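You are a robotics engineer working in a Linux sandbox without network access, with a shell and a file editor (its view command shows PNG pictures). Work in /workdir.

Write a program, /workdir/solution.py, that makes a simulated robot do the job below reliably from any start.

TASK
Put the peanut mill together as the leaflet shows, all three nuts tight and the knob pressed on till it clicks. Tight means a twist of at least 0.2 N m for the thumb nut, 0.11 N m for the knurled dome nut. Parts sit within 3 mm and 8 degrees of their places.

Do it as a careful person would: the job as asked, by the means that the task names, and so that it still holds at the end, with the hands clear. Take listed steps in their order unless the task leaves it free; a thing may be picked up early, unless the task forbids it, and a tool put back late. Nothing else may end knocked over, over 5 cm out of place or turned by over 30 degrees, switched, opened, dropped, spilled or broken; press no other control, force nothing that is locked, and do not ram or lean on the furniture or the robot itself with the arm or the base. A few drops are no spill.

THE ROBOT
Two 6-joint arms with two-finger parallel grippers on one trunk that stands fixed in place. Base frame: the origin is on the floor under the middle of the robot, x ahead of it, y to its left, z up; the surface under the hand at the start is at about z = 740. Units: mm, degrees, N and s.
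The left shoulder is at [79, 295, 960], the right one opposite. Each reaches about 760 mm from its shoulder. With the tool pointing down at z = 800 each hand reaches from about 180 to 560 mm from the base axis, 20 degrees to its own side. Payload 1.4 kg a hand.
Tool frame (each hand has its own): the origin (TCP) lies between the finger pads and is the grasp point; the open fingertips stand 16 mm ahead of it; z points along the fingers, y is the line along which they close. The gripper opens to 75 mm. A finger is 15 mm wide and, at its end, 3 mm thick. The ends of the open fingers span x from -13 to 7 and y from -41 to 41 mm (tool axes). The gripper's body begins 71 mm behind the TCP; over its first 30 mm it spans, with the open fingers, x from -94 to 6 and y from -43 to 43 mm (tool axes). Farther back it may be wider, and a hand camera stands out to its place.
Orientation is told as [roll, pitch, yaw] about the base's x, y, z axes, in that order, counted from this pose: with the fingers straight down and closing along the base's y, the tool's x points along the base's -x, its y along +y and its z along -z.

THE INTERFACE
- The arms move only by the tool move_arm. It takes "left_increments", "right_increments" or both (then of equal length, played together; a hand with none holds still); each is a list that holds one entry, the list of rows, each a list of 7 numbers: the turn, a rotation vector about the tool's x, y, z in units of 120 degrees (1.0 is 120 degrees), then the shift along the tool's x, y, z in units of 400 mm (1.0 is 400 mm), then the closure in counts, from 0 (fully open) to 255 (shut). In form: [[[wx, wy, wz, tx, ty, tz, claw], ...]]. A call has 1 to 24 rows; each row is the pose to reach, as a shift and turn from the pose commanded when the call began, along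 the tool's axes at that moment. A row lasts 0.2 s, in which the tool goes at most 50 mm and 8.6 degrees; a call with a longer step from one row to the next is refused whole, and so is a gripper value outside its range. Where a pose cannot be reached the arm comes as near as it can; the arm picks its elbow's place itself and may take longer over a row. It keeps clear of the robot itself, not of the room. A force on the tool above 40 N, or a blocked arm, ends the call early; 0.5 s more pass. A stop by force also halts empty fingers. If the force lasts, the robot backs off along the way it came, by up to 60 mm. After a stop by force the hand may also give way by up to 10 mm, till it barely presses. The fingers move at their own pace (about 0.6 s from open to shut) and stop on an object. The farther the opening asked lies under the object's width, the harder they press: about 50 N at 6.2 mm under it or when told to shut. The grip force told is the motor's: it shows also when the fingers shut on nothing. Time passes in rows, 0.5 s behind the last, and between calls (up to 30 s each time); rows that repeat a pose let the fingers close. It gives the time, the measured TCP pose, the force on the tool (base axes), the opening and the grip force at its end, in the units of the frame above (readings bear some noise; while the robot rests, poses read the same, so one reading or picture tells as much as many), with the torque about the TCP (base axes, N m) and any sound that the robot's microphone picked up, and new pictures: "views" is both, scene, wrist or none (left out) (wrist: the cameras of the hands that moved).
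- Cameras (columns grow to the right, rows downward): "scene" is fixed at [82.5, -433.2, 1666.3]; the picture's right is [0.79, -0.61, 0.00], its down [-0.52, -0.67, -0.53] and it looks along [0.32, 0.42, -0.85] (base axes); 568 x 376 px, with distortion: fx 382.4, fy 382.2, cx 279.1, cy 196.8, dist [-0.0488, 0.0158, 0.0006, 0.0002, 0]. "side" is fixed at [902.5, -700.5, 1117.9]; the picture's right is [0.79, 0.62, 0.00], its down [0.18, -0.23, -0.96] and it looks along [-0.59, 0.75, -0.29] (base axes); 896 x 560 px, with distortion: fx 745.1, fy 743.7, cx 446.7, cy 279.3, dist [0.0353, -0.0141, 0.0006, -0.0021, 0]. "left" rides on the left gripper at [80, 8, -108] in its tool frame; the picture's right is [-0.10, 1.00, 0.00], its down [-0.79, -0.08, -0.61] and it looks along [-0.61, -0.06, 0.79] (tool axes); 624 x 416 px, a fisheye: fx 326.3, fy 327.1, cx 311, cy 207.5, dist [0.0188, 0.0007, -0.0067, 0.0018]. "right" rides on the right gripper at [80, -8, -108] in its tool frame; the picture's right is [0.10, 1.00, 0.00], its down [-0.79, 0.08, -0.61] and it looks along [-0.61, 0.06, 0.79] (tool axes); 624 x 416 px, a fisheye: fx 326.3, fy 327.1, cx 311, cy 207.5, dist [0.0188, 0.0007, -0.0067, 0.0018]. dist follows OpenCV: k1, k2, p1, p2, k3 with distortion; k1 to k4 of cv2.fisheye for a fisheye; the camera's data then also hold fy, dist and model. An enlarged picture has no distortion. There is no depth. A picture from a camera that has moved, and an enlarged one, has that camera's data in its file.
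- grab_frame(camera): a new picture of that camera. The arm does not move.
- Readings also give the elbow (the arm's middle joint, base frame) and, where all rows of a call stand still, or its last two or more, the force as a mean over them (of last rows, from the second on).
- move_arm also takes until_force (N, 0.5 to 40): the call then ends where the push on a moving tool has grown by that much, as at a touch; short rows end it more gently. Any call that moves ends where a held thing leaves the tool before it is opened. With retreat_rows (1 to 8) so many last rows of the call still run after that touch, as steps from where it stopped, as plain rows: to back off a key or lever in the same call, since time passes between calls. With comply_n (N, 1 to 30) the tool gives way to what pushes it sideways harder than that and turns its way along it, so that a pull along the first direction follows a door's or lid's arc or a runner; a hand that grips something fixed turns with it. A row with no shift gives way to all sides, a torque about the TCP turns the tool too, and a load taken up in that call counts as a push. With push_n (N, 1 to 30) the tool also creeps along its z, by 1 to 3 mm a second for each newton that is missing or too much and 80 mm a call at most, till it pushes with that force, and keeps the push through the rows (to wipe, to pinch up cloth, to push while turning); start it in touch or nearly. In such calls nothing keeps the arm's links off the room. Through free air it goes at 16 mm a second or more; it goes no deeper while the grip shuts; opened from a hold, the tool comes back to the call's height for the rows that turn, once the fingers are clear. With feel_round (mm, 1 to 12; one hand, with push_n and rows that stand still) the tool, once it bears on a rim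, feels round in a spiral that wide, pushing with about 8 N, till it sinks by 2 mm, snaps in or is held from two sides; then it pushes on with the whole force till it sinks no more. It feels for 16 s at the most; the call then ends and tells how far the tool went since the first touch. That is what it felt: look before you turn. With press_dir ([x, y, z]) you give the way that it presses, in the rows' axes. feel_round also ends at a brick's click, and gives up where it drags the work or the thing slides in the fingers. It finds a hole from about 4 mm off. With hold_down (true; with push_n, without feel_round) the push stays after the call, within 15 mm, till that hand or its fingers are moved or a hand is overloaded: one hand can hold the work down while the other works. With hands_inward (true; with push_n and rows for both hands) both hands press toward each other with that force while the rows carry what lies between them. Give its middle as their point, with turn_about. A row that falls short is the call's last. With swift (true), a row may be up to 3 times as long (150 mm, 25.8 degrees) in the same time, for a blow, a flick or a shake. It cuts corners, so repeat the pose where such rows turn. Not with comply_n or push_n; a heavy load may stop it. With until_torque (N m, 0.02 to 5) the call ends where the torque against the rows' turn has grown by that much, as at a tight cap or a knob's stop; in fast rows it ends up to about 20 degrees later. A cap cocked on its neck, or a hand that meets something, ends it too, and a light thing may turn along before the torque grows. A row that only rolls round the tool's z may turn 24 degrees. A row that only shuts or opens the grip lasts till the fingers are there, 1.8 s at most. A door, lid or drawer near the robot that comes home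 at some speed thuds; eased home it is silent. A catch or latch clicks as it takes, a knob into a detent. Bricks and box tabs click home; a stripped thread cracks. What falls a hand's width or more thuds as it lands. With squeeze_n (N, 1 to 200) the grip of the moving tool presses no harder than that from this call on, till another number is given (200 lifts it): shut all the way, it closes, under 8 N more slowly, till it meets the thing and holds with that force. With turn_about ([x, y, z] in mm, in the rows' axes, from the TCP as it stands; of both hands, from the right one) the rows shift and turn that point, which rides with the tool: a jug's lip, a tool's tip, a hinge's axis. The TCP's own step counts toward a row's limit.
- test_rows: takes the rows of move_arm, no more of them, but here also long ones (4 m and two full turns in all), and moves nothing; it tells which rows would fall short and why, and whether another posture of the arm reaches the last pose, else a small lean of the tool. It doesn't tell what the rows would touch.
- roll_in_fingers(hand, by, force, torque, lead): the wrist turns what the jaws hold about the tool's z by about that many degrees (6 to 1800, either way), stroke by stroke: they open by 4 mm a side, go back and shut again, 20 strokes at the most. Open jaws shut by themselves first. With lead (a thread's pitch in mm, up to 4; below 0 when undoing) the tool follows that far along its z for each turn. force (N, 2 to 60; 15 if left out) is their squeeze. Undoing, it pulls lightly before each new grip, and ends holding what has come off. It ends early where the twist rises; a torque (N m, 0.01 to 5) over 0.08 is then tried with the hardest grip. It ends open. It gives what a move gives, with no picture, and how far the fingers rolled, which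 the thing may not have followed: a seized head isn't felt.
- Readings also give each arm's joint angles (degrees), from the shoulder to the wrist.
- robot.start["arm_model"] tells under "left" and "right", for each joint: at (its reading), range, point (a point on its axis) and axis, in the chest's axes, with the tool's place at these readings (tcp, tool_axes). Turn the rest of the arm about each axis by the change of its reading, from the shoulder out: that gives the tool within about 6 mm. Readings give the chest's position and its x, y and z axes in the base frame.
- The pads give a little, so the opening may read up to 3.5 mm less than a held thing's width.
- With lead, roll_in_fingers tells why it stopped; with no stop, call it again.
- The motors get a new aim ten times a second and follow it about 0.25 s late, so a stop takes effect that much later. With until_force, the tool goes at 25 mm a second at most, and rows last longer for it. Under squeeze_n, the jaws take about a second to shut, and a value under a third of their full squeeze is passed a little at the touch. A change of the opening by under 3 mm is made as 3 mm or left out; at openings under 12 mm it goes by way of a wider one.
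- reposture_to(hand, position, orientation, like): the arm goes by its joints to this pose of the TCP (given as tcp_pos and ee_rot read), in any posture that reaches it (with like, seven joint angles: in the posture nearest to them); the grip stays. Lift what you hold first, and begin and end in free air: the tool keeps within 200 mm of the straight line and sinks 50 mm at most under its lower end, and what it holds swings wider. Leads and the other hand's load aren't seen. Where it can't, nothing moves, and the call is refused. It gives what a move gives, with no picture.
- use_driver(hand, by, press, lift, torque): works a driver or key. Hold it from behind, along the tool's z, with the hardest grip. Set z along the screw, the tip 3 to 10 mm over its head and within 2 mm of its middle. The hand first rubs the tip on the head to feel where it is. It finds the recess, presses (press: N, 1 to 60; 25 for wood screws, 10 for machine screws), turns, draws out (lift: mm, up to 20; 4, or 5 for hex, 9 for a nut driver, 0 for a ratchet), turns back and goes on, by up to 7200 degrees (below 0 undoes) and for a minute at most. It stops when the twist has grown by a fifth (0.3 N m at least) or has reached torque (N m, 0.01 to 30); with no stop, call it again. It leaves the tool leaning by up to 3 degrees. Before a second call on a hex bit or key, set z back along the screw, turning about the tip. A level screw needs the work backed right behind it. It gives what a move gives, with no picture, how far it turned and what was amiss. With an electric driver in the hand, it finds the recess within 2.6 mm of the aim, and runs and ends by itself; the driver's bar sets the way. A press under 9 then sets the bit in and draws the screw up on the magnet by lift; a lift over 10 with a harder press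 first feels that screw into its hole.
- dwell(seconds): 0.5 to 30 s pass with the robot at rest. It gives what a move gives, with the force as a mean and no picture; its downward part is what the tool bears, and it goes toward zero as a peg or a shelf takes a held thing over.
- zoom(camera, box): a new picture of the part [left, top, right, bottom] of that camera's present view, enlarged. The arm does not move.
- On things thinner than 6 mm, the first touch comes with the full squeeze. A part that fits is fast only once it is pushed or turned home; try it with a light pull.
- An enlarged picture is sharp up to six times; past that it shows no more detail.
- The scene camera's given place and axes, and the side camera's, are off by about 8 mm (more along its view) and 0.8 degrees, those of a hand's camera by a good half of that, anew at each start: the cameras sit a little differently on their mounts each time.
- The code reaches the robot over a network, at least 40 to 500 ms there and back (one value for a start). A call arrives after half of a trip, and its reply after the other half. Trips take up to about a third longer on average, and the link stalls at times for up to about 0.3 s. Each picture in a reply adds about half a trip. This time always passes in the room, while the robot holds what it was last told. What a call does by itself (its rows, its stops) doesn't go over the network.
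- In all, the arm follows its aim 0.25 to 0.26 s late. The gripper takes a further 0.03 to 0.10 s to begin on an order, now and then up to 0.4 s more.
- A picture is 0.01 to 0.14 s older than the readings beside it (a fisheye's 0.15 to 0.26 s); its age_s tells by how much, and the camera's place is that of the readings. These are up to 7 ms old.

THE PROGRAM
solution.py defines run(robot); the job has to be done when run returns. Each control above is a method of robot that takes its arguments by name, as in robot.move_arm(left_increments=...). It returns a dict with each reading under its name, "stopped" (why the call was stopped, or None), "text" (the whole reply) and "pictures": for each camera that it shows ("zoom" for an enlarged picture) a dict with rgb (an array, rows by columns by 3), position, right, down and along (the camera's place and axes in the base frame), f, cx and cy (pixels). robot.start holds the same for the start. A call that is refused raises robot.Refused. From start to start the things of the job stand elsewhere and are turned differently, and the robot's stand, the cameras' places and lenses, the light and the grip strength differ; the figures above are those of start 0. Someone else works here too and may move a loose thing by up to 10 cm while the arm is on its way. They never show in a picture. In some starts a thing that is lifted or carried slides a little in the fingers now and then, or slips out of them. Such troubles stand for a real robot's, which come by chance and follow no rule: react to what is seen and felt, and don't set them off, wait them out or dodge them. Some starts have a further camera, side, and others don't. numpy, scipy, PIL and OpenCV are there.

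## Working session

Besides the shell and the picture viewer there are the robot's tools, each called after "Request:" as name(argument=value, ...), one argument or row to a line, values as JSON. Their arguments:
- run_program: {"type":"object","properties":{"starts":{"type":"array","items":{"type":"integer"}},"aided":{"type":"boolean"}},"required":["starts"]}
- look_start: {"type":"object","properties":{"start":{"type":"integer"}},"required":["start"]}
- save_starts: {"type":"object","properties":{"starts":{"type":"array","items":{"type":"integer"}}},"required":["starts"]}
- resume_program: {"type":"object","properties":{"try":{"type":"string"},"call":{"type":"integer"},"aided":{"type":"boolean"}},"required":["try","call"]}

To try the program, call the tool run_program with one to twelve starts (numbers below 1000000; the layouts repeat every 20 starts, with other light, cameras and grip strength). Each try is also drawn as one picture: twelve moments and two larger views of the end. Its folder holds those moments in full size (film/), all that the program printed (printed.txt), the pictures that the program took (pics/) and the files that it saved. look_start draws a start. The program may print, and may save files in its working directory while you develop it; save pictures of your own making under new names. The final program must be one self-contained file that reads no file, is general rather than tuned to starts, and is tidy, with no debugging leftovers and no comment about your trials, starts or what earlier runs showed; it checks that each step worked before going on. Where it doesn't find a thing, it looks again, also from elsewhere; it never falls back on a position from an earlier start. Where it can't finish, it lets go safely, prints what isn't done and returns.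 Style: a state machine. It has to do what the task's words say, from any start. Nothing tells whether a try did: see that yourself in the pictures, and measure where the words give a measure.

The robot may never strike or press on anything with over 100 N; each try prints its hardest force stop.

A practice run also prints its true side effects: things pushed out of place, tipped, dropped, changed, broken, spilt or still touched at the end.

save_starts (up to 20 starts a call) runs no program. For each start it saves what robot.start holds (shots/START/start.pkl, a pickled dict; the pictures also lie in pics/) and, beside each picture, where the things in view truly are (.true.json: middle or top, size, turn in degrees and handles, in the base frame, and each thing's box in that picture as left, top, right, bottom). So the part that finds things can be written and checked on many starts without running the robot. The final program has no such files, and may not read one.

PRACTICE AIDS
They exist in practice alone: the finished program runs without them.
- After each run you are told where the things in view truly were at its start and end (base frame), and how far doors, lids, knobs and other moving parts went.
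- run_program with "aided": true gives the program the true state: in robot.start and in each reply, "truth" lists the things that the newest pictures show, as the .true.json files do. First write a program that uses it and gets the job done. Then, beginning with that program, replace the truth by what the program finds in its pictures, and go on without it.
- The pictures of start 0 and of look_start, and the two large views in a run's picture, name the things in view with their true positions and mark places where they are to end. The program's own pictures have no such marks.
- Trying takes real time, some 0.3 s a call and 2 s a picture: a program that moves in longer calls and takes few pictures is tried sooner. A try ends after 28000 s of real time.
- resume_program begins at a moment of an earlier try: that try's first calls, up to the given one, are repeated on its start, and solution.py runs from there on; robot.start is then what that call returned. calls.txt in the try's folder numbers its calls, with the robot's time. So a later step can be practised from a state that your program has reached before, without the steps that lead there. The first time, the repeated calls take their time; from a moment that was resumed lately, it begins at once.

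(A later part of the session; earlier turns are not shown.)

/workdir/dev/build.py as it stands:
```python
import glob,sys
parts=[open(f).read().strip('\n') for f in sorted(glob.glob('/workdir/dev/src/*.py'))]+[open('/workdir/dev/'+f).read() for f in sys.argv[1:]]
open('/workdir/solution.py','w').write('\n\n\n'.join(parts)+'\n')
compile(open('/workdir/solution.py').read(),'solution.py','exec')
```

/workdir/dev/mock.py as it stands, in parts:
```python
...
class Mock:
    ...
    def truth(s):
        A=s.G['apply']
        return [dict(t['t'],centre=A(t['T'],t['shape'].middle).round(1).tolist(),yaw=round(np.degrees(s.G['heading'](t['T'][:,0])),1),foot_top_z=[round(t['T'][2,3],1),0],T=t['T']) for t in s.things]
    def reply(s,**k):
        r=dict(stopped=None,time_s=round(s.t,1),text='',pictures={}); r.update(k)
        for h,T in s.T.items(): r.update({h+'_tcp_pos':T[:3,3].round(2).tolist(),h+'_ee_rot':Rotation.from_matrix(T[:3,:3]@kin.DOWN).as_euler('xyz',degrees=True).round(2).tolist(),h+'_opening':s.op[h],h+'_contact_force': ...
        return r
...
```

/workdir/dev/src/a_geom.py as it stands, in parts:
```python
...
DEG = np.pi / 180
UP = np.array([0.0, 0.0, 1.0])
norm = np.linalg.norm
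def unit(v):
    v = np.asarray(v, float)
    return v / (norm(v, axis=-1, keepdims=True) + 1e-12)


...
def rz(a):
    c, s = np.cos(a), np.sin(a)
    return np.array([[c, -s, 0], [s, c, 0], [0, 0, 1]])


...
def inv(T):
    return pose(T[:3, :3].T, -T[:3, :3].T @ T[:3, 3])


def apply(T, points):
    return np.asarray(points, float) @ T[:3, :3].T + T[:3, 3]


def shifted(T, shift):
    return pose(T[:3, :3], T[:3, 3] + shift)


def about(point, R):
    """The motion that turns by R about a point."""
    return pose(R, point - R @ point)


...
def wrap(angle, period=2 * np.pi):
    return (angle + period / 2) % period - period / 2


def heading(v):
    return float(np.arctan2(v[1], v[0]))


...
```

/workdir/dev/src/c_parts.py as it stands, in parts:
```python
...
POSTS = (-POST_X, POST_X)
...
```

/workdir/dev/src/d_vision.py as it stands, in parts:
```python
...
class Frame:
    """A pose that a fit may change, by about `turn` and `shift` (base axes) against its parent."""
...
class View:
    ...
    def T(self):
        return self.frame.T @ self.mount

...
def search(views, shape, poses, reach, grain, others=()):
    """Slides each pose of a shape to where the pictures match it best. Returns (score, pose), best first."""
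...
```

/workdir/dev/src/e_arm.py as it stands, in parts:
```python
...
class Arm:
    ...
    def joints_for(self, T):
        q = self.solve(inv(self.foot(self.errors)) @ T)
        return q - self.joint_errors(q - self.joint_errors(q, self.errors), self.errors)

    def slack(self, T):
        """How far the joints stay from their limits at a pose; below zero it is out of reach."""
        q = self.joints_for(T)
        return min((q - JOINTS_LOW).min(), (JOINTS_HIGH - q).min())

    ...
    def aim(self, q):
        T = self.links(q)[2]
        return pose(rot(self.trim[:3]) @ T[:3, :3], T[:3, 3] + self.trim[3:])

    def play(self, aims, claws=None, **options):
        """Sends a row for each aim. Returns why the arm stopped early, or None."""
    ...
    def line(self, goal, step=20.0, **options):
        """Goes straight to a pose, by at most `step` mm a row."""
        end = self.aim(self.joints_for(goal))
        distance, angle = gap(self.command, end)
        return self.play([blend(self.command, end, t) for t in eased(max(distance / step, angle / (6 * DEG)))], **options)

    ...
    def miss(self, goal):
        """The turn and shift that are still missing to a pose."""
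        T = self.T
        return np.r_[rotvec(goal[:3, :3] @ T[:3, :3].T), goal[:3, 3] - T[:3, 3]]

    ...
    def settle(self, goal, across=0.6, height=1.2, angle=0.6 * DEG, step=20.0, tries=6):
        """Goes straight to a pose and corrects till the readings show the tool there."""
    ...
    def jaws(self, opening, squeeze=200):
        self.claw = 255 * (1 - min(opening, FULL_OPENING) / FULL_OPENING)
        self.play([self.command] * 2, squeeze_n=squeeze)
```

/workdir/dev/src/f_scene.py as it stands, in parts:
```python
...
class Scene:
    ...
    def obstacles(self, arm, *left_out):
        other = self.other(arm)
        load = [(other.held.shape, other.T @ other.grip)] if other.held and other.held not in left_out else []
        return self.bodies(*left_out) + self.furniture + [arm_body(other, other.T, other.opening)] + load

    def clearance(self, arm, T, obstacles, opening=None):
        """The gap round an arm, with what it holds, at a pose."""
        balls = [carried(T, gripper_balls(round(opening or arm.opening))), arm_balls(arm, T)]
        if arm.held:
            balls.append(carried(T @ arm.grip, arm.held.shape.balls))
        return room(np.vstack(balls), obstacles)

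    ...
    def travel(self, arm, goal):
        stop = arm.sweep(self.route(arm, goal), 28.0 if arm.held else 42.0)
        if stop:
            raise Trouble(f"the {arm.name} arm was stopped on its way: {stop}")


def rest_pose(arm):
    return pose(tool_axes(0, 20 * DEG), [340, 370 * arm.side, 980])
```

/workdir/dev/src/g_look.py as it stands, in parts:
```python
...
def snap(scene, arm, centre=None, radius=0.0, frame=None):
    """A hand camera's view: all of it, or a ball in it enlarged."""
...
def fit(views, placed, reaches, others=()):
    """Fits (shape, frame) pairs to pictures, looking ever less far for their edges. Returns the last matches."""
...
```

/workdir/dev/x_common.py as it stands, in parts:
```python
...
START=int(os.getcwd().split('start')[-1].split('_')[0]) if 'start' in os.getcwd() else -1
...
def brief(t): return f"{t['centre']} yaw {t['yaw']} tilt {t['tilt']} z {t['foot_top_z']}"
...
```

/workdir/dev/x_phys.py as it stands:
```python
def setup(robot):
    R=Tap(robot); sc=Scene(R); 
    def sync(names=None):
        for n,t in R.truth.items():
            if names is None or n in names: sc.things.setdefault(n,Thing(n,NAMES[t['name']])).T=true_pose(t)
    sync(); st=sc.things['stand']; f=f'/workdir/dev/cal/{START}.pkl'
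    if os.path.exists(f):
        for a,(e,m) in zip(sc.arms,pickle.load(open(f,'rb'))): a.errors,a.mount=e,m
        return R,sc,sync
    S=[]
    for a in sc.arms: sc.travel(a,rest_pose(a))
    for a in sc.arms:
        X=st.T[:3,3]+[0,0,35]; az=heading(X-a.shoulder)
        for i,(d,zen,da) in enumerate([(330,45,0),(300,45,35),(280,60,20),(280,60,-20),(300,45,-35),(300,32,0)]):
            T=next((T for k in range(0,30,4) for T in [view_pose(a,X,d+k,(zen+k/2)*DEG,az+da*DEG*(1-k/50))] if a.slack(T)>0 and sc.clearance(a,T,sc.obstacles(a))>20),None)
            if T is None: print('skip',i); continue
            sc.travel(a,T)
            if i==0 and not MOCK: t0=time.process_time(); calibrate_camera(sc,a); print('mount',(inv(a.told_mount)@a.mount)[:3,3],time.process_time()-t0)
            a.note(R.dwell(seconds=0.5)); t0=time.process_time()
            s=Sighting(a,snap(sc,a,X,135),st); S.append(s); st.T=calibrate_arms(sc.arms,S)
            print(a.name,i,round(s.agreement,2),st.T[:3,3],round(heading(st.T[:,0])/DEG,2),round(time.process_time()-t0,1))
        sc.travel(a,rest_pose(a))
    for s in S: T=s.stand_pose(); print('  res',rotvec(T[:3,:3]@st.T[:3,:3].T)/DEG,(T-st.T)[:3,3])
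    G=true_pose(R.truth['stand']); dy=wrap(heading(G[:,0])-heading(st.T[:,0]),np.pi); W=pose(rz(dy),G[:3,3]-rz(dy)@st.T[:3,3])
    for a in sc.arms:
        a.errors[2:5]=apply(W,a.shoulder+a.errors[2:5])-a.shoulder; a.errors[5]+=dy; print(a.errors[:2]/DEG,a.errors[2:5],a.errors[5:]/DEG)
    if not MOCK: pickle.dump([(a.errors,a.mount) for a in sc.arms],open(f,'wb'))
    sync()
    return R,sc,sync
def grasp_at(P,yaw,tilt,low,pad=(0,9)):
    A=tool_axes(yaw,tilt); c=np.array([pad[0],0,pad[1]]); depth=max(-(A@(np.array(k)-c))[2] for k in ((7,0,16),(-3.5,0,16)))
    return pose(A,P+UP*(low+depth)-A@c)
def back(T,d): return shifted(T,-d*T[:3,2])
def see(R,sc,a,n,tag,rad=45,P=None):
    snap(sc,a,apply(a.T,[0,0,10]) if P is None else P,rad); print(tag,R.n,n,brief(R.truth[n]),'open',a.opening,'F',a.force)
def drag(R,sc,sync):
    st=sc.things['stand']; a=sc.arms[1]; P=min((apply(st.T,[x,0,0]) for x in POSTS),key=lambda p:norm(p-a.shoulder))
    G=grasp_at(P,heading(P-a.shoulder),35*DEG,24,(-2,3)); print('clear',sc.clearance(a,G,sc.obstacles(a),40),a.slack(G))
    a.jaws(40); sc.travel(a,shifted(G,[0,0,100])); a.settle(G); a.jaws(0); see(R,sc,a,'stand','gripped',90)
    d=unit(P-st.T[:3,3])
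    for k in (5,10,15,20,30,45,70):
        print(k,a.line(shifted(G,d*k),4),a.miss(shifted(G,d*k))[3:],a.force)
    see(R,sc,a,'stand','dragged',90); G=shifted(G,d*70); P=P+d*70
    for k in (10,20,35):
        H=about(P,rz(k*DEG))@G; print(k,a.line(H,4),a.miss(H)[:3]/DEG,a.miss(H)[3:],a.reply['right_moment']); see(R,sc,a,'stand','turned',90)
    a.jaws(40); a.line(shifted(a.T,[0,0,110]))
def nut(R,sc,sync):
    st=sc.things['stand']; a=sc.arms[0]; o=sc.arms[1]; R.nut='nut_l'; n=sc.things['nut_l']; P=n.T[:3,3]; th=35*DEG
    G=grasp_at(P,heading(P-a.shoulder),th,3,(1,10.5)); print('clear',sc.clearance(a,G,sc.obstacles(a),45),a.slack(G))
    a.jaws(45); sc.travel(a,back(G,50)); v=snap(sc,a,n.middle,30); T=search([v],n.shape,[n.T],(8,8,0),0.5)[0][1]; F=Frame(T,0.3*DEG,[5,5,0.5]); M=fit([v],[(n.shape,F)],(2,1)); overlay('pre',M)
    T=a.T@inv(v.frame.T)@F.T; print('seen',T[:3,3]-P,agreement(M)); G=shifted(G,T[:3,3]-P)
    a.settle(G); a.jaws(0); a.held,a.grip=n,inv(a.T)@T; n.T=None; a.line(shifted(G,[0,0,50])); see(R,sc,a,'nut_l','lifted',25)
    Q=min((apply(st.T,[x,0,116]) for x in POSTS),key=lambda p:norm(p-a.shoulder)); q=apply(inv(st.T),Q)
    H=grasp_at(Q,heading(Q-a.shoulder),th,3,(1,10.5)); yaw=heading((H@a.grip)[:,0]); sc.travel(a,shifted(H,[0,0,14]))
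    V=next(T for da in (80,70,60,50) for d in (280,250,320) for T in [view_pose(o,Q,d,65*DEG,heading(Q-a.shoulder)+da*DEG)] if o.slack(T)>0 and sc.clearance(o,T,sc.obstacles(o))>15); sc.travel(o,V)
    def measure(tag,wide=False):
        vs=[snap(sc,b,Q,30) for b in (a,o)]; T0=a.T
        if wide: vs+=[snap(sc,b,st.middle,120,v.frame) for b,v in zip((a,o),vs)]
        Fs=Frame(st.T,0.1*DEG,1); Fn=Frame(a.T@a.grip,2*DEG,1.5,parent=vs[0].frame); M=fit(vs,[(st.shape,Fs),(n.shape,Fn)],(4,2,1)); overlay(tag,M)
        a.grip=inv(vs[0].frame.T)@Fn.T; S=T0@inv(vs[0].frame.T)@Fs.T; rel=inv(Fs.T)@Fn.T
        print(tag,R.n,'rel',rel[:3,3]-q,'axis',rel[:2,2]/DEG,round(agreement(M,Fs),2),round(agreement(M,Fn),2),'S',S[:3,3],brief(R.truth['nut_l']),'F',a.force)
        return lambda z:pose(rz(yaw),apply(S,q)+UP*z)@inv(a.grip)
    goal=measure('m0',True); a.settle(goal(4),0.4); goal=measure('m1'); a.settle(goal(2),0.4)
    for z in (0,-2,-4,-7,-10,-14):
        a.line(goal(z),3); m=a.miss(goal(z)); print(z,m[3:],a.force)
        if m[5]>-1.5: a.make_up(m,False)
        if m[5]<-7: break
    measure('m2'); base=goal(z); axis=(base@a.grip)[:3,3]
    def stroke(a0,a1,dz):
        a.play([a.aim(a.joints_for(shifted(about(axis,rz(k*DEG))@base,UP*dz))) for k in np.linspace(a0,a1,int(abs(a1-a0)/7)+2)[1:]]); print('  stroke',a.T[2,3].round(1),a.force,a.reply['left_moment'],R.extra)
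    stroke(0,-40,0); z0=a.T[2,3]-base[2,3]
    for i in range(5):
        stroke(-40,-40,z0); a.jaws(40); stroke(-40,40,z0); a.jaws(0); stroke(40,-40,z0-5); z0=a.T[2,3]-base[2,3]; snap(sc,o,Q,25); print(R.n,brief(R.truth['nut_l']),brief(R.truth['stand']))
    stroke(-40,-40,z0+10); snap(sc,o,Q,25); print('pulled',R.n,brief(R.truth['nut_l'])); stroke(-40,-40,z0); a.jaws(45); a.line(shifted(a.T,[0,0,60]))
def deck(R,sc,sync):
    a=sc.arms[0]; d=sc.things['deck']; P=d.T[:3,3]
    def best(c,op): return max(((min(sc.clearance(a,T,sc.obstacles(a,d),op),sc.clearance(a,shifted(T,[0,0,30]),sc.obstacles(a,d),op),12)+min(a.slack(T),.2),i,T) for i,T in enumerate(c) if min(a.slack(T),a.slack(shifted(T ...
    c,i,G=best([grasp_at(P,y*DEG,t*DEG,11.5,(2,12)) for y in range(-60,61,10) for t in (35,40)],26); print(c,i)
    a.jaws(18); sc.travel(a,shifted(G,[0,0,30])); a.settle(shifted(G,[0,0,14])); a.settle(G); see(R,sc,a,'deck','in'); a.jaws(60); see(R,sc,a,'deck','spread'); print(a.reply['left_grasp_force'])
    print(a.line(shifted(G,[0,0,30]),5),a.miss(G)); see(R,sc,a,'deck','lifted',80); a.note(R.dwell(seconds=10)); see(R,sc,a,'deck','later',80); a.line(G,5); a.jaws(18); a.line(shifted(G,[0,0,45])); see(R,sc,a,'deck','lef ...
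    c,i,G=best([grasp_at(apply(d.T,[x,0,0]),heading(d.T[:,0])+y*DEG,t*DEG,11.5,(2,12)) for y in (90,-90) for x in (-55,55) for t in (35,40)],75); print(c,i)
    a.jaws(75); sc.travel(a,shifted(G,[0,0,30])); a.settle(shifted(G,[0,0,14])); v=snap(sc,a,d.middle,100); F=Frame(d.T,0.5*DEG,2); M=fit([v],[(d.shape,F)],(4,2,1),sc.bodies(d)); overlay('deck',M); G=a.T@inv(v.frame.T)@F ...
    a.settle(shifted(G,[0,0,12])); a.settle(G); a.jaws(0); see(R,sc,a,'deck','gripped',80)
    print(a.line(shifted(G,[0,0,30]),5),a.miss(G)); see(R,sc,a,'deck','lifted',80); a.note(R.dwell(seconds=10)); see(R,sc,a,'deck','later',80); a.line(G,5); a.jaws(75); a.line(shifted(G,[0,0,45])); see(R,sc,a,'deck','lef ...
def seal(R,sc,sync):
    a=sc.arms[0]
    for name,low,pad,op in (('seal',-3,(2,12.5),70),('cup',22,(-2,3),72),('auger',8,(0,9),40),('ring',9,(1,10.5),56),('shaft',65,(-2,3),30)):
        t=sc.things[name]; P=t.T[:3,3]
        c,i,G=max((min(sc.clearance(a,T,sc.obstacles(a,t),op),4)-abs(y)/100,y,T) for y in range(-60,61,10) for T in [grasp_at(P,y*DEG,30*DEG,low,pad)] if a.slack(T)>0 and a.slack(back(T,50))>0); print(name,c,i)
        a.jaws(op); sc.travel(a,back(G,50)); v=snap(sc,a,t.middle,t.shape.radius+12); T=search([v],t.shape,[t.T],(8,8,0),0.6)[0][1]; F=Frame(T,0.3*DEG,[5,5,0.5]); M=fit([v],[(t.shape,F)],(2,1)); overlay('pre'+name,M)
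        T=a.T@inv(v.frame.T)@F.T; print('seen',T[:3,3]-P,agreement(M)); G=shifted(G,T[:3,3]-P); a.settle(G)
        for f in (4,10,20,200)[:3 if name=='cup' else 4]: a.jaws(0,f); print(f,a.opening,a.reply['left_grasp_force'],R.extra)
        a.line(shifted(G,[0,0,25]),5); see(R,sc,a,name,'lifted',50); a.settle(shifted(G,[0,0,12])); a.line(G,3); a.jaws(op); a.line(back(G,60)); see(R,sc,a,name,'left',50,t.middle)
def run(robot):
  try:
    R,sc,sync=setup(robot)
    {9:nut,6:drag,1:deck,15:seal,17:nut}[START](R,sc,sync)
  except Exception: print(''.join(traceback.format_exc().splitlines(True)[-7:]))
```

View /workdir/m.png

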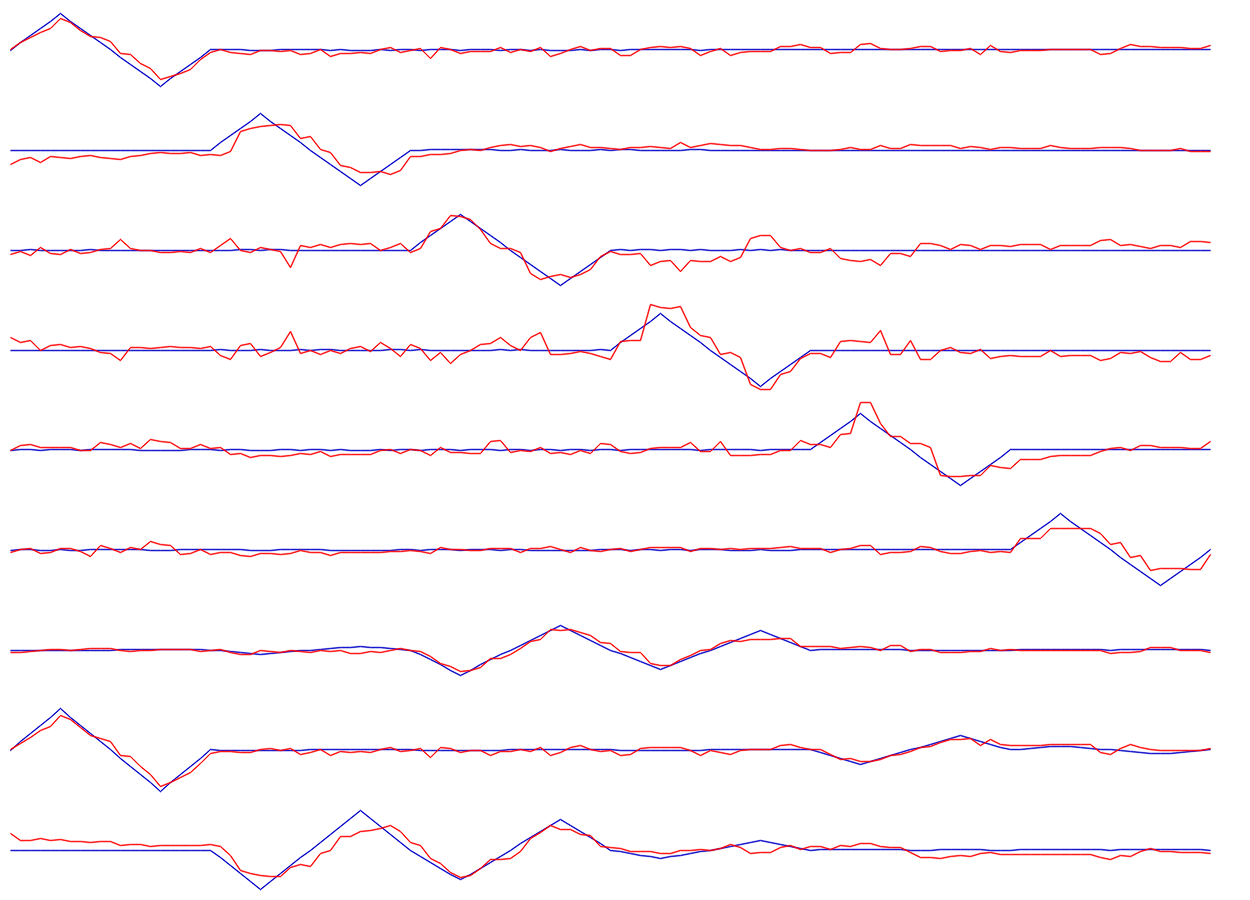

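```bash
cd /workdir/dev && python3 - <<'E'
s=open('x_phys.py').read()
a=s.index('def drag('); b=s.index('def nut(')
s=s[:a]+'''def drag(R,sc,sync):
    st=sc.things['stand']; bl=R.truth['board_l']['centre']; C=np.array([max(bl[0]-100,430),bl[1]-300,740.])
    xs=sorted(POSTS,key=lambda x:-apply(st.T,[x,0,0])[1]); goals=[C+[0,75,0],C-[0,75,0]]
    for it in range(4):
        P=[apply(st.T,[x,0,0]) for x in xs]; e=[norm(p-g) for p,g in zip(P,goals)]
        if max(e)<15: break
        k=int(np.argmin([p[0] for p in P])) if it==0 else int(np.argmax(e)); a=sc.arms[k]; A,B=P[k],P[1-k]; v=goals[k]-B
        path=[B+rz(wrap(heading(v)-heading(A-B))*t)@unit(A-B)*(150+(norm(v)-150)*t) for t in np.linspace(0,1,int(e[k]/7)+3)]
        c,y,G=max((min(sc.clearance(a,T,sc.obstacles(a),40),8)-abs(y)/50,y,T) for y in range(-60,61,10) for T in [grasp_at(A,heading(A-a.shoulder)+y*DEG,40*DEG,30,(-2,3))] if a.slack(T)>0)
        a.jaws(40); sc.travel(a,back(G,70)); a.settle(G,1.5,3,1); a.jaws(0,20 if START==6 else 200)
        print(a.play([a.aim(a.joints_for(shifted(G,p-A))) for p in path])); H=shifted(G,path[-1]-A); m=a.miss(H)[3:]*[1,1,0]; print('lag',m,a.force)
        a.line(shifted(H,m),6); print('lag',a.miss(H)[3:],a.force); a.trim[:]=0; a.line(a.T,8); a.jaws(40); a.line(back(a.T,70)); see(R,sc,a,'stand',f'moved {k} to {goals[k]}',120); sync(['stand']); sc.travel(a,rest_pose(a))
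'''+s[b:]
a=s.index("    measure('m2');"); b=s.index('def deck(')
s=s[:a]+'''    measure('m2'); base=goal(0); axis=(base@a.grip)[:3,3]; sc.travel(o,rest_pose(o))
    def at(k,dz): return a.aim(a.joints_for(shifted(about(axis,rz(k*DEG))@base,UP*dz)))
    def stroke(a0,a1,dz,step=8,**kw):
        a.play([at(k,dz) for k in np.linspace(a0,a1,int(abs(a1-a0)/step)+2)[1:]],**kw); m=a.miss(shifted(about(axis,rz(a1*DEG))@base,UP*dz))
        print('  stroke',a1,round(dz,1),m[:3]/DEG,m[3:],a.force,a.reply['left_moment'],R.extra,file=R.log)
    def tell(): snap(sc,a,Q,25); print(R.n,brief(R.truth['nut_l']),a.reply['left_moment'][2],R.extra)
    a.trim[:]=0
    stroke(0,-45,-8); z0=a.T[2,3]-base[2,3]; tell()
    for i in range(22):
        stroke(-45,-45,z0); a.jaws(38); stroke(-45,45,z0,20,swift=True); a.jaws(0); stroke(45,-45,z0-4); z0=a.T[2,3]-base[2,3]; tell()
        z0=R.truth['nut_l']['foot_top_z'][0]-856
        if i in(0,3): stroke(-45,-45,z0+10); tell()
    stroke(-45,-45,z0); a.jaws(45); a.line(shifted(a.T,[0,0,60]))
'''+s[b:]
a=s.index('def seal('); b=s.index('def run(')
s=s[:a]+'''def seal(R,sc,sync):
    a=sc.arms[0]; t=sc.things['seal']; r=sc.things['ring']
    def look(t,rad=12):
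        v=snap(sc,a,t.middle,t.shape.radius+rad); T=search([v],t.shape,[t.T],(8,8,0),0.6)[0][1]; F=Frame(T,0.3*DEG,[5,5,0.5]); M=fit([v],[(t.shape,F)],(2,1)); return a.T@inv(v.frame.T)@F.T
    y=heading(t.T[:3,3]-a.shoulder); G=grasp_at(t.T[:3,3],y,30*DEG,-2,(2,12.5))
    a.jaws(70); sc.travel(a,back(grasp_at(r.T[:3,3]+[0,0,20],y,30*DEG,-2,(2,12.5)),40)); Tr=look(r); sc.travel(a,back(G,40)); T=look(t); G=shifted(G,(T-t.T)[:3,3]); a.settle(G)
    a.jaws(58); a.jaws(50.5); print(a.opening,a.reply['left_grasp_force']); a.line(shifted(G,[0,0,40]),8); see(R,sc,a,'seal','lifted',40)
    H=grasp_at(Tr[:3,3]+[0,0,20],y,30*DEG,-2,(2,12.5)); a.settle(shifted(H,[0,0,20])); a.settle(shifted(H,[0,0,4])); see(R,sc,a,'seal','over',40)
    for z in (-2,-6,-10,-14):
        a.line(shifted(H,[0,0,z]),3); m=a.miss(shifted(H,[0,0,z])); print(z,m[3:]); see(R,sc,a,'seal','down',40)
        if m[5]<-6: break
    a.jaws(66); a.line(back(a.T,40)); see(R,sc,a,'seal','left',40,r.middle); print(brief(R.truth['ring']))
'''+s[b:]
s=s.replace("{9:nut,6:drag,1:deck,15:seal,17:nut}","{9:nut,6:drag,1:seal,15:drag}")
open('x_phys.py','w').write(s)
E
python3 build.py x_common.py x_phys.py && python3 mock.py 6 15 1 9 2>&1 | cut -c1-200 | tail -70 | awk 'NR<45 || NR>64'
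```

```text
    st=sc.things['stand']; bl=R.truth['board_l']['centre']; C=np.array([max(bl[0]-100,430),bl[1]-300,740.])
                              ~~~~~~~^^^^^^^^^^^
KeyError: 'board_l'

mock 6 sim 0 pics 0 cpu 0
None
lag [-0.  0. -0.] [0. 0. 0.]
lag [ 0.01 -0.01 -0.  ] [0. 0. 0.]
moved 0 to [460. 100. 740.] 10 stand [534.5, 96.0, 797.9] yaw 178.0 tilt 0 z [739.4, 0] open 40.0 F [0. 0. 0.]
  File "solution.py", line 1178, in run
    {9:nut,6:drag,1:seal,15:drag}[START](R,sc,sync)
    ~~~~~~~~~~~~~~~~~~~~~~~~~~~~~~~~~~~~^^^^^^^^^^^
  File "solution.py", line 1115, in drag
    c,y,G=max((min(sc.clearance(a,T,sc.obstacles(a),40),8)-abs(y)/50,y,T) for y in range(-60,61,10) for T in [grasp_at(A,heading(A-a.shoulder)+y*DEG,40*DEG,30,(-2,3))] if a.slack(T)>0)
          ~~~^^^^^^^^^^^^^^^^^^^^^^^^^^^^^^^^^^^^^^^^^^^^^^^^^^^^^^^^^^^^^^^^^^^^^^^^^^^^^^^^^^^^^^^^^^^^^^^^^^^^^^^^^^^^^^^^^^^^^^^^^^^^^^^^^^^^^^^^^^^^^^^^^^^^^^^^^^^^^^^^^^^^^^^^^^^
ValueError: max() iterable argument is empty

mock 15 sim 21 pics 1 cpu 0
50.5 0
lifted 10 seal [425.0, 437.0, 760.0] yaw -90.0 tilt 0 z [758.0, 0] open 50.5 F [0. 0. 0.]
over 13 seal [425.0, 437.0, 760.0] yaw -90.0 tilt 0 z [758.0, 0] open 50.5 F [0. 0. 0.]
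-2 [ 0.  0. -0.]
down 15 seal [425.0, 437.0, 760.0] yaw -90.0 tilt 0 z [758.0, 0] open 50.5 F [0. 0. 0.]
-6 [0. 0. 0.]
down 17 seal [425.0, 437.0, 760.0] yaw -90.0 tilt 0 z [758.0, 0] open 50.5 F [0. 0. 0.]
-10 [ 0.  0. -0.]
down 19 seal [425.0, 437.0, 760.0] yaw -90.0 tilt 0 z [758.0, 0] open 50.5 F [0. 0. 0.]
-14 [0. 0. 0.]
down 21 seal [425.0, 437.0, 760.0] yaw -90.0 tilt 0 z [758.0, 0] open 50.5 F [0. 0. 0.]
left 24 seal [425.0, 437.0, 760.0] yaw -90.0 tilt 0 z [758.0, 0] open 66.0 F [0. 0. 0.]
[478.0, 342.0, 759.0] yaw -108.0 tilt 0 z [749.0, 0]
mock 1 sim 31 pics 9 cpu 0
clear 8.81787357282776 0.8742629149993097
seen [-1.69  8.28 -0.  ] 0.0704491881709225
lifted 7 nut_l [526.9, 201.0, 806.6] yaw -179.0 tilt 0 z [799.1, 0] open 4.5 F [0. 0. 0.]
m0 13 rel [-1.05 -3.14 16.06] axis [1.11 4.83] 0.13 0.2 S [574.8  -26.7  737.58] [529.0, -82.9, 880.7] yaw 155.1 tilt 0 z [873.2, 0] F [0. 0. 0.]
m1 16 rel [ 0.1  -5.1   1.17] axis [-2.32  0.87] 0.09 0.14 S [572.28 -24.45 739.8 ] [527.7, -80.4, 868.5] yaw 155.1 tilt 0 z [861.0, 0] F [0. 0. 0.]
0 [-0.   -0.01  0.01] [0. 0. 0.]
-2 [0. 0. 0.] [0. 0. 0.]
-4 [ 0. -0. -0.] [0. 0. 0.]
-7 [0.   0.01 0.  ] [0. 0. 0.]
-10 [-0.01 -0.   -0.  ] [0. 0. 0.]
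-14 [ 0.   -0.    0.01] [0. 0. 0.]
m2 25 rel [  2.77   0.6  -11.6 ] axis [-0.27  0.98] 0.11 0.15 S [570.73 -26.77 737.89] [524.1, -76.9, 852.7] yaw 154.9 tilt 0 z [845.3, 0] F [0. 0. 0.]
140 [506.3, -83.5, 792.1] yaw 20.4 tilt 0 z [784.7, 0] 0 ['']
146 [506.3, -83.5, 792.1] yaw 20.4 tilt 0 z [784.7, 0] 0 ['']
152 [506.3, -83.5, 792.1] yaw 20.4 tilt 0 z [784.7, 0] 0 ['']
158 [506.3, -83.5, 792.1] yaw 20.4 tilt 0 z [784.7, 0] 0 ['']
164 [506.3, -83.5, 792.1] yaw 20.4 tilt 0 z [784.7, 0] 0 ['']
mock 9 sim 243 pics 35 cpu 2
```

```bash
cd /workdir/dev && python3 - <<'E'
s=open('x_phys.py').read()
s=s.replace("bl=R.truth['board_l']['centre']","bl=np.array(R.truth['shaft']['centre'])+[-20,5,0]")
s=s.replace("    if os.path.exists(f):\n","    if MOCK:\n        for a in sc.arms: a.errors[:]=0\n        return R,sc,sync\n    if os.path.exists(f):\n")
s=s.replace("    for it in range(4):\n","    for a in sc.arms: sc.travel(a,rest_pose(a))\n    for it in range(4):\n")
open('x_phys.py','w').write(s)
E
python3 build.py x_common.py x_phys.py && python3 mock.py 6 9 2>&1 | cut -c1-160 | grep -v '^1[0-9][0-9] \|^[0-9-]* \[' | tail -22
```

```text
MOCK unreachable left [511.81 -79.16 853.98]
MOCK unreachable left [511.81 -79.16 853.98]
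MOCK unreachable left [517.5  -74.4  850.38]
MOCK unreachable left [516.75 -73.88 854.12]
MOCK unreachable left [516.75 -73.88 854.12]
MOCK unreachable left [516.75 -73.88 854.12]
MOCK unreachable left [511.81 -79.16 853.98]
MOCK unreachable left [511.81 -79.16 853.98]
MOCK unreachable left [511.81 -79.16 853.98]
MOCK unreachable left [517.5  -74.4  850.38]
MOCK unreachable left [516.75 -73.88 854.12]
MOCK unreachable left [516.75 -73.88 854.12]
MOCK unreachable left [516.75 -73.88 854.12]
MOCK unreachable left [511.81 -79.16 853.98]
MOCK unreachable left [511.81 -79.16 853.98]
MOCK unreachable left [511.81 -79.16 853.98]
MOCK unreachable left [517.5  -74.4  850.38]
MOCK unreachable left [516.75 -73.88 854.12]
MOCK unreachable left [516.75 -73.88 854.12]
MOCK unreachable left [516.75 -73.88 854.12]
MOCK unreachable left [503.24 -64.4  908.07]
mock 9 sim 243 pics 35 cpu 2
```

Request:
run_program(
  starts=[9,6,15,1],
  aided=true,
)

```text
start 9: the program ran to its end; ended at 270 s after 178 calls; force stops 0; side effects: none; picture: runs/012_start9/film.png
truly, at the start (base frame, mm): mill stand middle [573.0, -28.0, 798.0], turned 46.0 degrees; catch cup middle [572.0, 402.0, 772.0], turned 44.0 degrees; mill deck middle [660.0, 275.0, 761.0], turned -90.0 degrees; burr ring middle [478.0, 241.0, 759.0], turned 140.0 degrees; burr shaft middle [580.0, 270.0, 809.0], turned -90.0 degrees; feed auger middle [424.0, 225.0, 764.0], turned -92.0 degrees; seal ring middle [475.0, 337.0, 760.0], turned -90.0 degrees; mill hopper middle [690.0, -350.0, 774.0], turned -51.0 degrees; hopper lid middle [565.0, -265.0, 761.0], turned -90.0 degrees; crank spacer middle [455.0, -305.0, 760.0], turned -90.0 degrees; mill crank middle [479.0, -374.0, 760.0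], turned 173.0 degrees; thumb nut middle [523.0, 187.0, 756.0], turned -179.0 degrees; thumb nut middle [560.0, -205.0, 750.0], turned -87.0 degrees; knurled dome nut middle [517.0, -494.0, 749.0], turned -101.0 degrees; crank knob middle [575.0, -340.0, 768.0], turned -90.0 degrees; crank board middle [560.0, -325.0, 749.0], turned -90.0 degrees
truly, at the end (base frame, mm): mill stand middle [570.0, -27.0, 798.0], turned 44.0 degrees; catch cup middle [572.0, 402.0, 772.0], turned 44.0 degrees; mill deck middle [660.0, 275.0, 761.0], turned -90.0 degrees; burr ring middle [478.0, 241.0, 759.0], turned 140.0 degrees; burr shaft middle [580.0, 270.0, 809.0], turned -90.0 degrees; feed auger middle [424.0, 225.0, 764.0], turned -92.0 degrees; seal ring middle [475.0, 337.0, 760.0], turned -90.0 degrees; mill hopper middle [690.0, -350.0, 774.0], turned -51.0 degrees; hopper lid middle [565.0, -265.0, 761.0], turned -90.0 degrees; crank spacer middle [455.0, -305.0, 760.0], turned -90.0 degrees; mill crank middle [479.0, -374.0, 760.0], turned 173.0 degrees; thumb nut middle [515.0, -79.0, 850.0], turned -34.0 degrees; thumb nut middle [560.0, -205.0, 750.0], turned -87.0 degrees; knurled dome nut middle [517.0, -494.0, 749.0], turned -101.0 degrees; crank knob middle [575.0, -340.0, 768.0], turned -90.0 degrees; crank board middle [560.0, -325.0, 749.0], turned -90.0 degrees
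f, cx and cy of its own']
69 [515.0, -78.0, 854.0] yaw -144.0 tilt 0 z [847.0, 862.0] -0.04 ['5.53 times; it has an f, cx and cy of its own']
75 [515.0, -78.0, 854.0] yaw 128.0 tilt 0 z [846.0, 861.0] 0.05 ['5.55 times; it has an f, cx and cy of its own']
81 [515.0, -78.0, 854.0] yaw 45.0 tilt 0 z [846.0, 861.0] 0.06 ['5.45 times; it has an f, cx and cy of its own']
87 [515.0, -78.0, 853.0] yaw -40.0 tilt 0 z [846.0, 861.0] 0.07 ['5.47 times; it has an f, cx and cy of its own']
93 [515.0, -78.0, 853.0] yaw -129.0 tilt 0 z [846.0, 861.0] 0.09 ['5.50 times; it has an f, cx and cy of its own']
99 [515.0, -78.0, 853.0] yaw 149.0 tilt 0 z [845.0, 860.0] 0.09 ['5.36 times; it has an f, cx and cy of its own']
105 [515.0, -78.0, 853.0] yaw 149.0 tilt 0 z [845.0, 860.0] 0.1 ['4.89 times; it has an f, cx and cy of its own']
111 [515.0, -78.0, 852.0] yaw 60.0 tilt 0 z [845.0, 860.0] 0.08 ['5.52 times; it has an f, cx and cy of its own']
117 [515.0, -78.0, 852.0] yaw -21.0 tilt 0 z [845.0, 860.0] 0.09 ['5.43 times; it has an f, cx and cy of its own']
123 [515.0, -78.0, 852.0] yaw -103.0 tilt 0 z [844.0, 859.0] 0.06 ['5.47 times; it has an f, cx and cy of its own']
129 [515.0, -78.0, 852.0] yaw 175.0 tilt 0 z [844.0, 859.0] 0.1 ['5.52 times; it has an f, cx and cy of its own']
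135 [515.0, -78.0, 851.0] yaw 94.0 tilt 0 z [844.0, 859.0] 0.08 ['5.45 times; it has an f, cx and cy of its own']
141 [515.0, -78.0, 851.0] yaw 11.0 tilt 0 z [844.0, 859.0] 0.05 ['5.47 times; it has an f, cx and cy of its own']
147 [515.0, -78.0, 851.0] yaw -73.0 tilt 0 z [843.0, 858.0] 0.08 ['5.47 times; it has an f, cx and cy of its own']
153 [515.0, -78.0, 850.0] yaw -150.0 tilt 0 z [843.0, 858.0] 0.08 ['5.43 times; it has an f, cx and cy of its own']
159 [515.0, -78.0, 850.0] yaw 127.0 tilt 0 z [843.0, 858.0] 0.12 ['5.50 times; it has an f, cx and cy of its own']
165 [515.0, -78.0, 850.0] yaw 45.0 tilt 0 z [842.0, 857.0] 0.09 ['5.45 times; it has an f, cx and cy of its own']
171 [515.0, -78.0, 850.0] yaw -40.0 tilt 0 z [842.0, 857.0] 0.0 ['5.45 times; it has an f, cx and cy of its own']
177 [515.0, -79.0, 850.0] yaw -34.0 tilt 0 z [842.0, 857.0] 0.0 ['5.13 times; it has an f, cx and cy of its own']
    r=getattr(s.r,k)(**kw); s.n+=1; s.take(r)
           ~~~~~~~~~~~~^^
Refused: row 1 steps farther than a row can; nothing moved

start 6: the program ran to its end; ended at 99 s after 49 calls; force stops 0; side effects: none; picture: runs/012_start6/film.png
truly, at the start (base frame, mm): mill stand middle [478.0, -16.0, 798.0], turned -19.0 degrees; catch cup middle [605.0, 452.0, 767.0], turned 5.0 degrees; mill deck middle [610.0, 275.0, 761.0], turned -90.0 degrees; burr ring middle [525.0, 203.0, 759.0], turned -90.0 degrees; burr shaft middle [530.0, 270.0, 809.0], turned -90.0 degrees; feed auger middle [459.0, 169.0, 764.0], turned 172.0 degrees; seal ring middle [425.0, 337.0, 760.0], turned -90.0 degrees; mill hopper middle [638.0, -362.0, 774.0], turned 120.0 degrees; hopper lid middle [487.0, -278.0, 761.0], turned 127.0 degrees; crank spacer middle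 [405.0, -305.0, 760.0], turned -90.0 degrees; mill crank middle [436.0, -415.0, 760.0], turned 127.0 degrees; thumb nut middle [484.0, 259.0, 756.0], turned 172.0 degrees; thumb nut middle [415.0, -250.0, 756.0], turned -90.0 degrees; knurled dome nut middle [528.0, -414.0, 758.0], turned -116.0 degrees; crank knob middle [596.0, -486.0, 759.0], turned -167.0 degrees; crank board middle [510.0, -325.0, 749.0], turned -90.0 degrees
truly, at the end (base frame, mm): mill stand middle [423.0, -36.0, 798.0], turned -78.0 degrees; catch cup middle [605.0, 452.0, 767.0], turned 5.0 degrees; mill deck middle [610.0, 275.0, 761.0], turned -90.0 degrees; burr ring middle [525.0, 203.0, 759.0], turned -90.0 degrees; burr shaft middle [530.0, 270.0, 809.0], turned -90.0 degrees; feed auger middle [459.0, 169.0, 764.0], turned 172.0 degrees; seal ring middle [425.0, 337.0, 760.0], turned -90.0 degrees; mill hopper middle [638.0, -362.0, 774.0], turned 120.0 degrees; hopper lid middle [487.0, -278.0, 761.0], turned 127.0 degrees; crank spacer middle [405.0, -305.0, 760.0], turned -90.0 degrees; mill crank middle [436.0, -415.0, 760.0], turned 127.0 degrees; thumb nut middle [484.0, 259.0, 756.0], turned 172.0 degrees; thumb nut middle [415.0, -250.0, 756.0], turned -90.0 degrees; knurled dome nut middle [528.0, -414.0, 758.0], turned -116.0 degrees; crank knob middle [596.0, -486.0, 759.0], turned -167.0 degrees; crank board middle [510.0, -325.0, 749.0], turned -90.0 degrees
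None
lag [17.15 30.24 -0.  ] [-6.  -7.4  1.2]
lag [ 8.71  1.82 -0.24] [-8.8 -5.6  4.1]
moved 0 to [430.  50. 740.] 13 stand [479.0, 4.0, 798.0] yaw -32.0 tilt 0 z [740.0, 856.0] open 39.6 F [ 1.2 -1.3 -3.7]
None
lag [-17.23   5.58  -0.  ] [ 5.6 -1.9  0.4]
lag [-2.93  7.66 -3.86] [ 6.1 -2.3  0.3]
moved 1 to [ 430. -100.  740.] 24 stand [423.0, -36.0, 798.0] yaw -78.0 tilt 0 z [740.0, 856.0] open 39.9 F [ 1.7  1.1 -0.7]
None
lag [19.35  9.63  0.  ] [-7.1 -1.3  3.6]
lag [17.31  8.59  0.66] [-12.9  -1.5   8.1]
moved 0 to [430.  50. 740.] 36 stand [423.0, -36.0, 798.0] yaw -78.0 tilt 0 z [740.0, 856.0] open 39.6 F [ 1.6 -1.4 -0.1]
None
lag [18.97  9.47  0.  ] [-8.9  0.2  3.7]
lag [16.73  8.36  0.11] [-12.   -1.8   8.8]
moved 0 to [430.  50. 740.] 48 stand [423.0, -36.0, 798.0] yaw -78.0 tilt 0 z [740.0, 856.0] open 39.8 F [ 2.7 -1.8 -1.7]

start 15: the program ran to its end; ended at 97 s after 47 calls; force stops 0; side effects: none; picture: runs/012_start15/film.png
truly, at the start (base frame, mm): mill stand middle [566.0, 26.0, 798.0], turned 178.0 degrees; catch cup middle [426.0, 479.0, 767.0], turned -117.0 degrees; mill deck middle [660.0, 325.0, 761.0], turned -90.0 degrees; burr ring middle [525.0, 279.0, 759.0], turned 179.0 degrees; burr shaft middle [580.0, 320.0, 809.0], turned -90.0 degrees; feed auger middle [445.0, 297.0, 764.0], turned 8.0 degrees; seal ring middle [475.0, 387.0, 760.0], turned -90.0 degrees; mill hopper middle [675.0, -301.0, 774.0], turned -98.0 degrees; hopper lid middle [465.0, -168.0, 761.0], turned -81.0 degrees; crank spacer middle [455.0, -255.0, 760.0], turned -90.0 degrees; mill crank middle [500.0, -321.0, 769.0], turned -90.0 degrees; thumb nut middle [428.0, 248.0, 756.0], turned -148.0 degrees; thumb nut middle [442.0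, -371.0, 756.0], turned 31.0 degrees; knurled dome nut middle [651.0, -467.0, 749.0], turned -159.0 degrees; crank knob middle [595.0, -416.0, 759.0], turned -40.0 degrees; burr board middle [560.0, 325.0, 749.0], turned -90.0 degrees
truly, at the end (base frame, mm): mill stand middle [456.0, 10.0, 798.0], turned 96.0 degrees; catch cup middle [426.0, 479.0, 767.0], turned -117.0 degrees; mill deck middle [660.0, 325.0, 761.0], turned -90.0 degrees; burr ring middle [525.0, 279.0, 759.0], turned 179.0 degrees; burr shaft middle [580.0, 320.0, 809.0], turned -90.0 degrees; feed auger middle [445.0, 297.0, 764.0], turned 8.0 degrees; seal ring middle [475.0, 387.0, 760.0], turned -90.0 degrees; mill hopper middle [675.0, -301.0, 774.0], turned -98.0 degrees; hopper lid middle [465.0, -168.0, 761.0], turned -81.0 degrees; crank spacer middle [455.0, -255.0, 760.0], turned -90.0 degrees; mill crank middle [500.0, -321.0, 769.0], turned -90.0 degrees; thumb nut middle [428.0, 248.0, 756.0], turned -148.0 degrees; thumb nut middle [442.0, -371.0, 756.0], turned 31.0 degrees; knurled dome nut middle [651.0, -467.0, 749.0], turned -159.0 degrees; crank knob middle [595.0, -416.0, 759.0], turned -40.0 degrees; burr board middle [560.0, 325.0, 749.0], turned -90.0 degrees
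None
lag [-8.75 17.83 -0.  ] [ 7.3 -5.4 -0.9]
lag [-0.46 -3.68 -1.47] [ 4.3 -3.5 -0.2]
moved 0 to [460. 100. 740.] 12 stand [531.0, 71.0, 798.0] yaw 157.0 tilt 0 z [740.0, 856.0] open 39.7 F [-1.4  0.7 -1.8]
None
lag [-23.49  10.75  -0.  ] [ 7.8  0.  -0.7]
lag [-3.24 11.78 -3.92] [ 6.7 -5.5  0.2]
moved 1 to [460. -50. 740.] 24 stand [458.0, 9.0, 798.0] yaw 97.0 tilt 0 z [740.0, 856.0] open 39.7 F [ 5.1  1.3 -0.4]
None
lag [ 9.46 13.87 -0.  ] [-7.7 -2.1  3.6]
lag [ 8.23 11.88 -0.75] [-3.8 -6.   2.9]
moved 0 to [460. 100. 740.] 35 stand [456.0, 10.0, 798.0] yaw 96.0 tilt 0 z [740.0, 856.0] open 39.7 F [ 3.  -1.9 -1.3]
None
lag [10.37 12.35 -0.  ] [-2.6 -5.2  0.3]
lag [ 9.23 11.04 -0.01] [-7.1 -5.6  2.7]
moved 0 to [460. 100. 740.] 46 stand [456.0, 10.0, 798.0] yaw 96.0 tilt 0 z [740.0, 856.0] open 39.7 F [ 0.4 -0.8 -1.3]

start 1: the program ran to its end; ended at 31 s after 30 calls; force stops 0; side effects: none; picture: runs/012_start1/film.png
truly, at the start (base frame, mm): mill stand middle [482.0, 93.0, 798.0], turned -134.0 degrees; catch cup middle [508.0, 520.0, 767.0], turned -15.0 degrees; mill deck middle [610.0, 375.0, 761.0], turned -90.0 degrees; burr ring middle [478.0, 342.0, 759.0], turned -108.0 degrees; burr shaft middle [530.0, 370.0, 809.0], turned -90.0 degrees; feed auger middle [405.0, 315.0, 764.0], turned 28.0 degrees; seal ring middle [425.0, 437.0, 760.0], turned -90.0 degrees; mill hopper middle [607.0, -225.0, 774.0], turned -90.0 degrees; hopper lid middle [488.0, -186.0, 761.0], turned -132.0 degrees; crank spacer middle [405.0, -205.0, 760.0], turned -90.0 degrees; mill crank middle [418.0, -283.0, 760.0], turned 41.0 degrees; thumb nut middle [487.0, 276.0, 756.0], turned 169.0 degrees; thumb nut middle [376.0, -136.0, 756.0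], turned 78.0 degrees; knurled dome nut middle [607.0, -409.0, 749.0], turned 89.0 degrees; crank knob middle [558.0, -368.0, 759.0], turned -44.0 degrees; burr board middle [510.0, 375.0, 749.0], turned -90.0 degrees
truly, at the end (base frame, mm): mill stand middle [482.0, 93.0, 798.0], turned -134.0 degrees; catch cup middle [508.0, 520.0, 767.0], turned -15.0 degrees; mill deck middle [610.0, 375.0, 761.0], turned -90.0 degrees; burr ring middle [478.0, 342.0, 759.0], turned -107.0 degrees; burr shaft middle [530.0, 370.0, 809.0], turned -90.0 degrees; feed auger middle [405.0, 315.0, 764.0], turned 28.0 degrees; seal ring middle [424.0, 436.0, 760.0], turned -87.0 degrees; mill hopper middle [607.0, -225.0, 774.0], turned -90.0 degrees; hopper lid middle [488.0, -186.0, 761.0], turned -132.0 degrees; crank spacer middle [405.0, -205.0, 760.0], turned -90.0 degrees; mill crank middle [418.0, -283.0, 760.0], turned 41.0 degrees; thumb nut middle [487.0, 276.0, 756.0], turned 169.0 degrees; thumb nut middle [376.0, -136.0, 756.0], turned 78.0 degrees; knurled dome nut middle [607.0, -409.0, 749.0], turned 89.0 degrees; crank knob middle [558.0, -368.0, 759.0], turned -44.0 degrees; burr board middle [510.0, 375.0, 749.0], turned -90.0 degrees
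50.2 0.6
lifted 13 seal [424.0, 436.0, 760.0] yaw -87.0 tilt 0 z [758.0, 762.0] open 50.2 F [-1.8 -0.5 -0.4]
over 19 seal [424.0, 436.0, 760.0] yaw -87.0 tilt 0 z [758.0, 762.0] open 50.2 F [-1.  -0.6 -0.6]
-2 [0.16 0.38 0.64]
down 21 seal [424.0, 436.0, 760.0] yaw -87.0 tilt 0 z [758.0, 762.0] open 50.2 F [0.2 0.2 0.3]
-6 [-0.16 -0.42  0.93]
down 23 seal [424.0, 436.0, 760.0] yaw -87.0 tilt 0 z [758.0, 762.0] open 50.2 F [-1.1 -0.6  2.3]
-10 [-0.27  0.45 -0.77]
down 25 seal [424.0, 436.0, 760.0] yaw -87.0 tilt 0 z [758.0, 762.0] open 50.2 F [ 0.  -0.1  1.6]
-14 [-0.   -0.75 -0.78]
down 27 seal [424.0, 436.0, 760.0] yaw -87.0 tilt 0 z [758.0, 762.0] open 50.2 F [ 1.6 -1.5  1.3]
left 30 seal [424.0, 436.0, 760.0] yaw -87.0 tilt 0 z [758.0, 762.0] open 66.1 F [2.2 0.8 0.2]
[478.0, 342.0, 759.0] yaw -107.0 tilt 0 z [749.0, 769.0]
```

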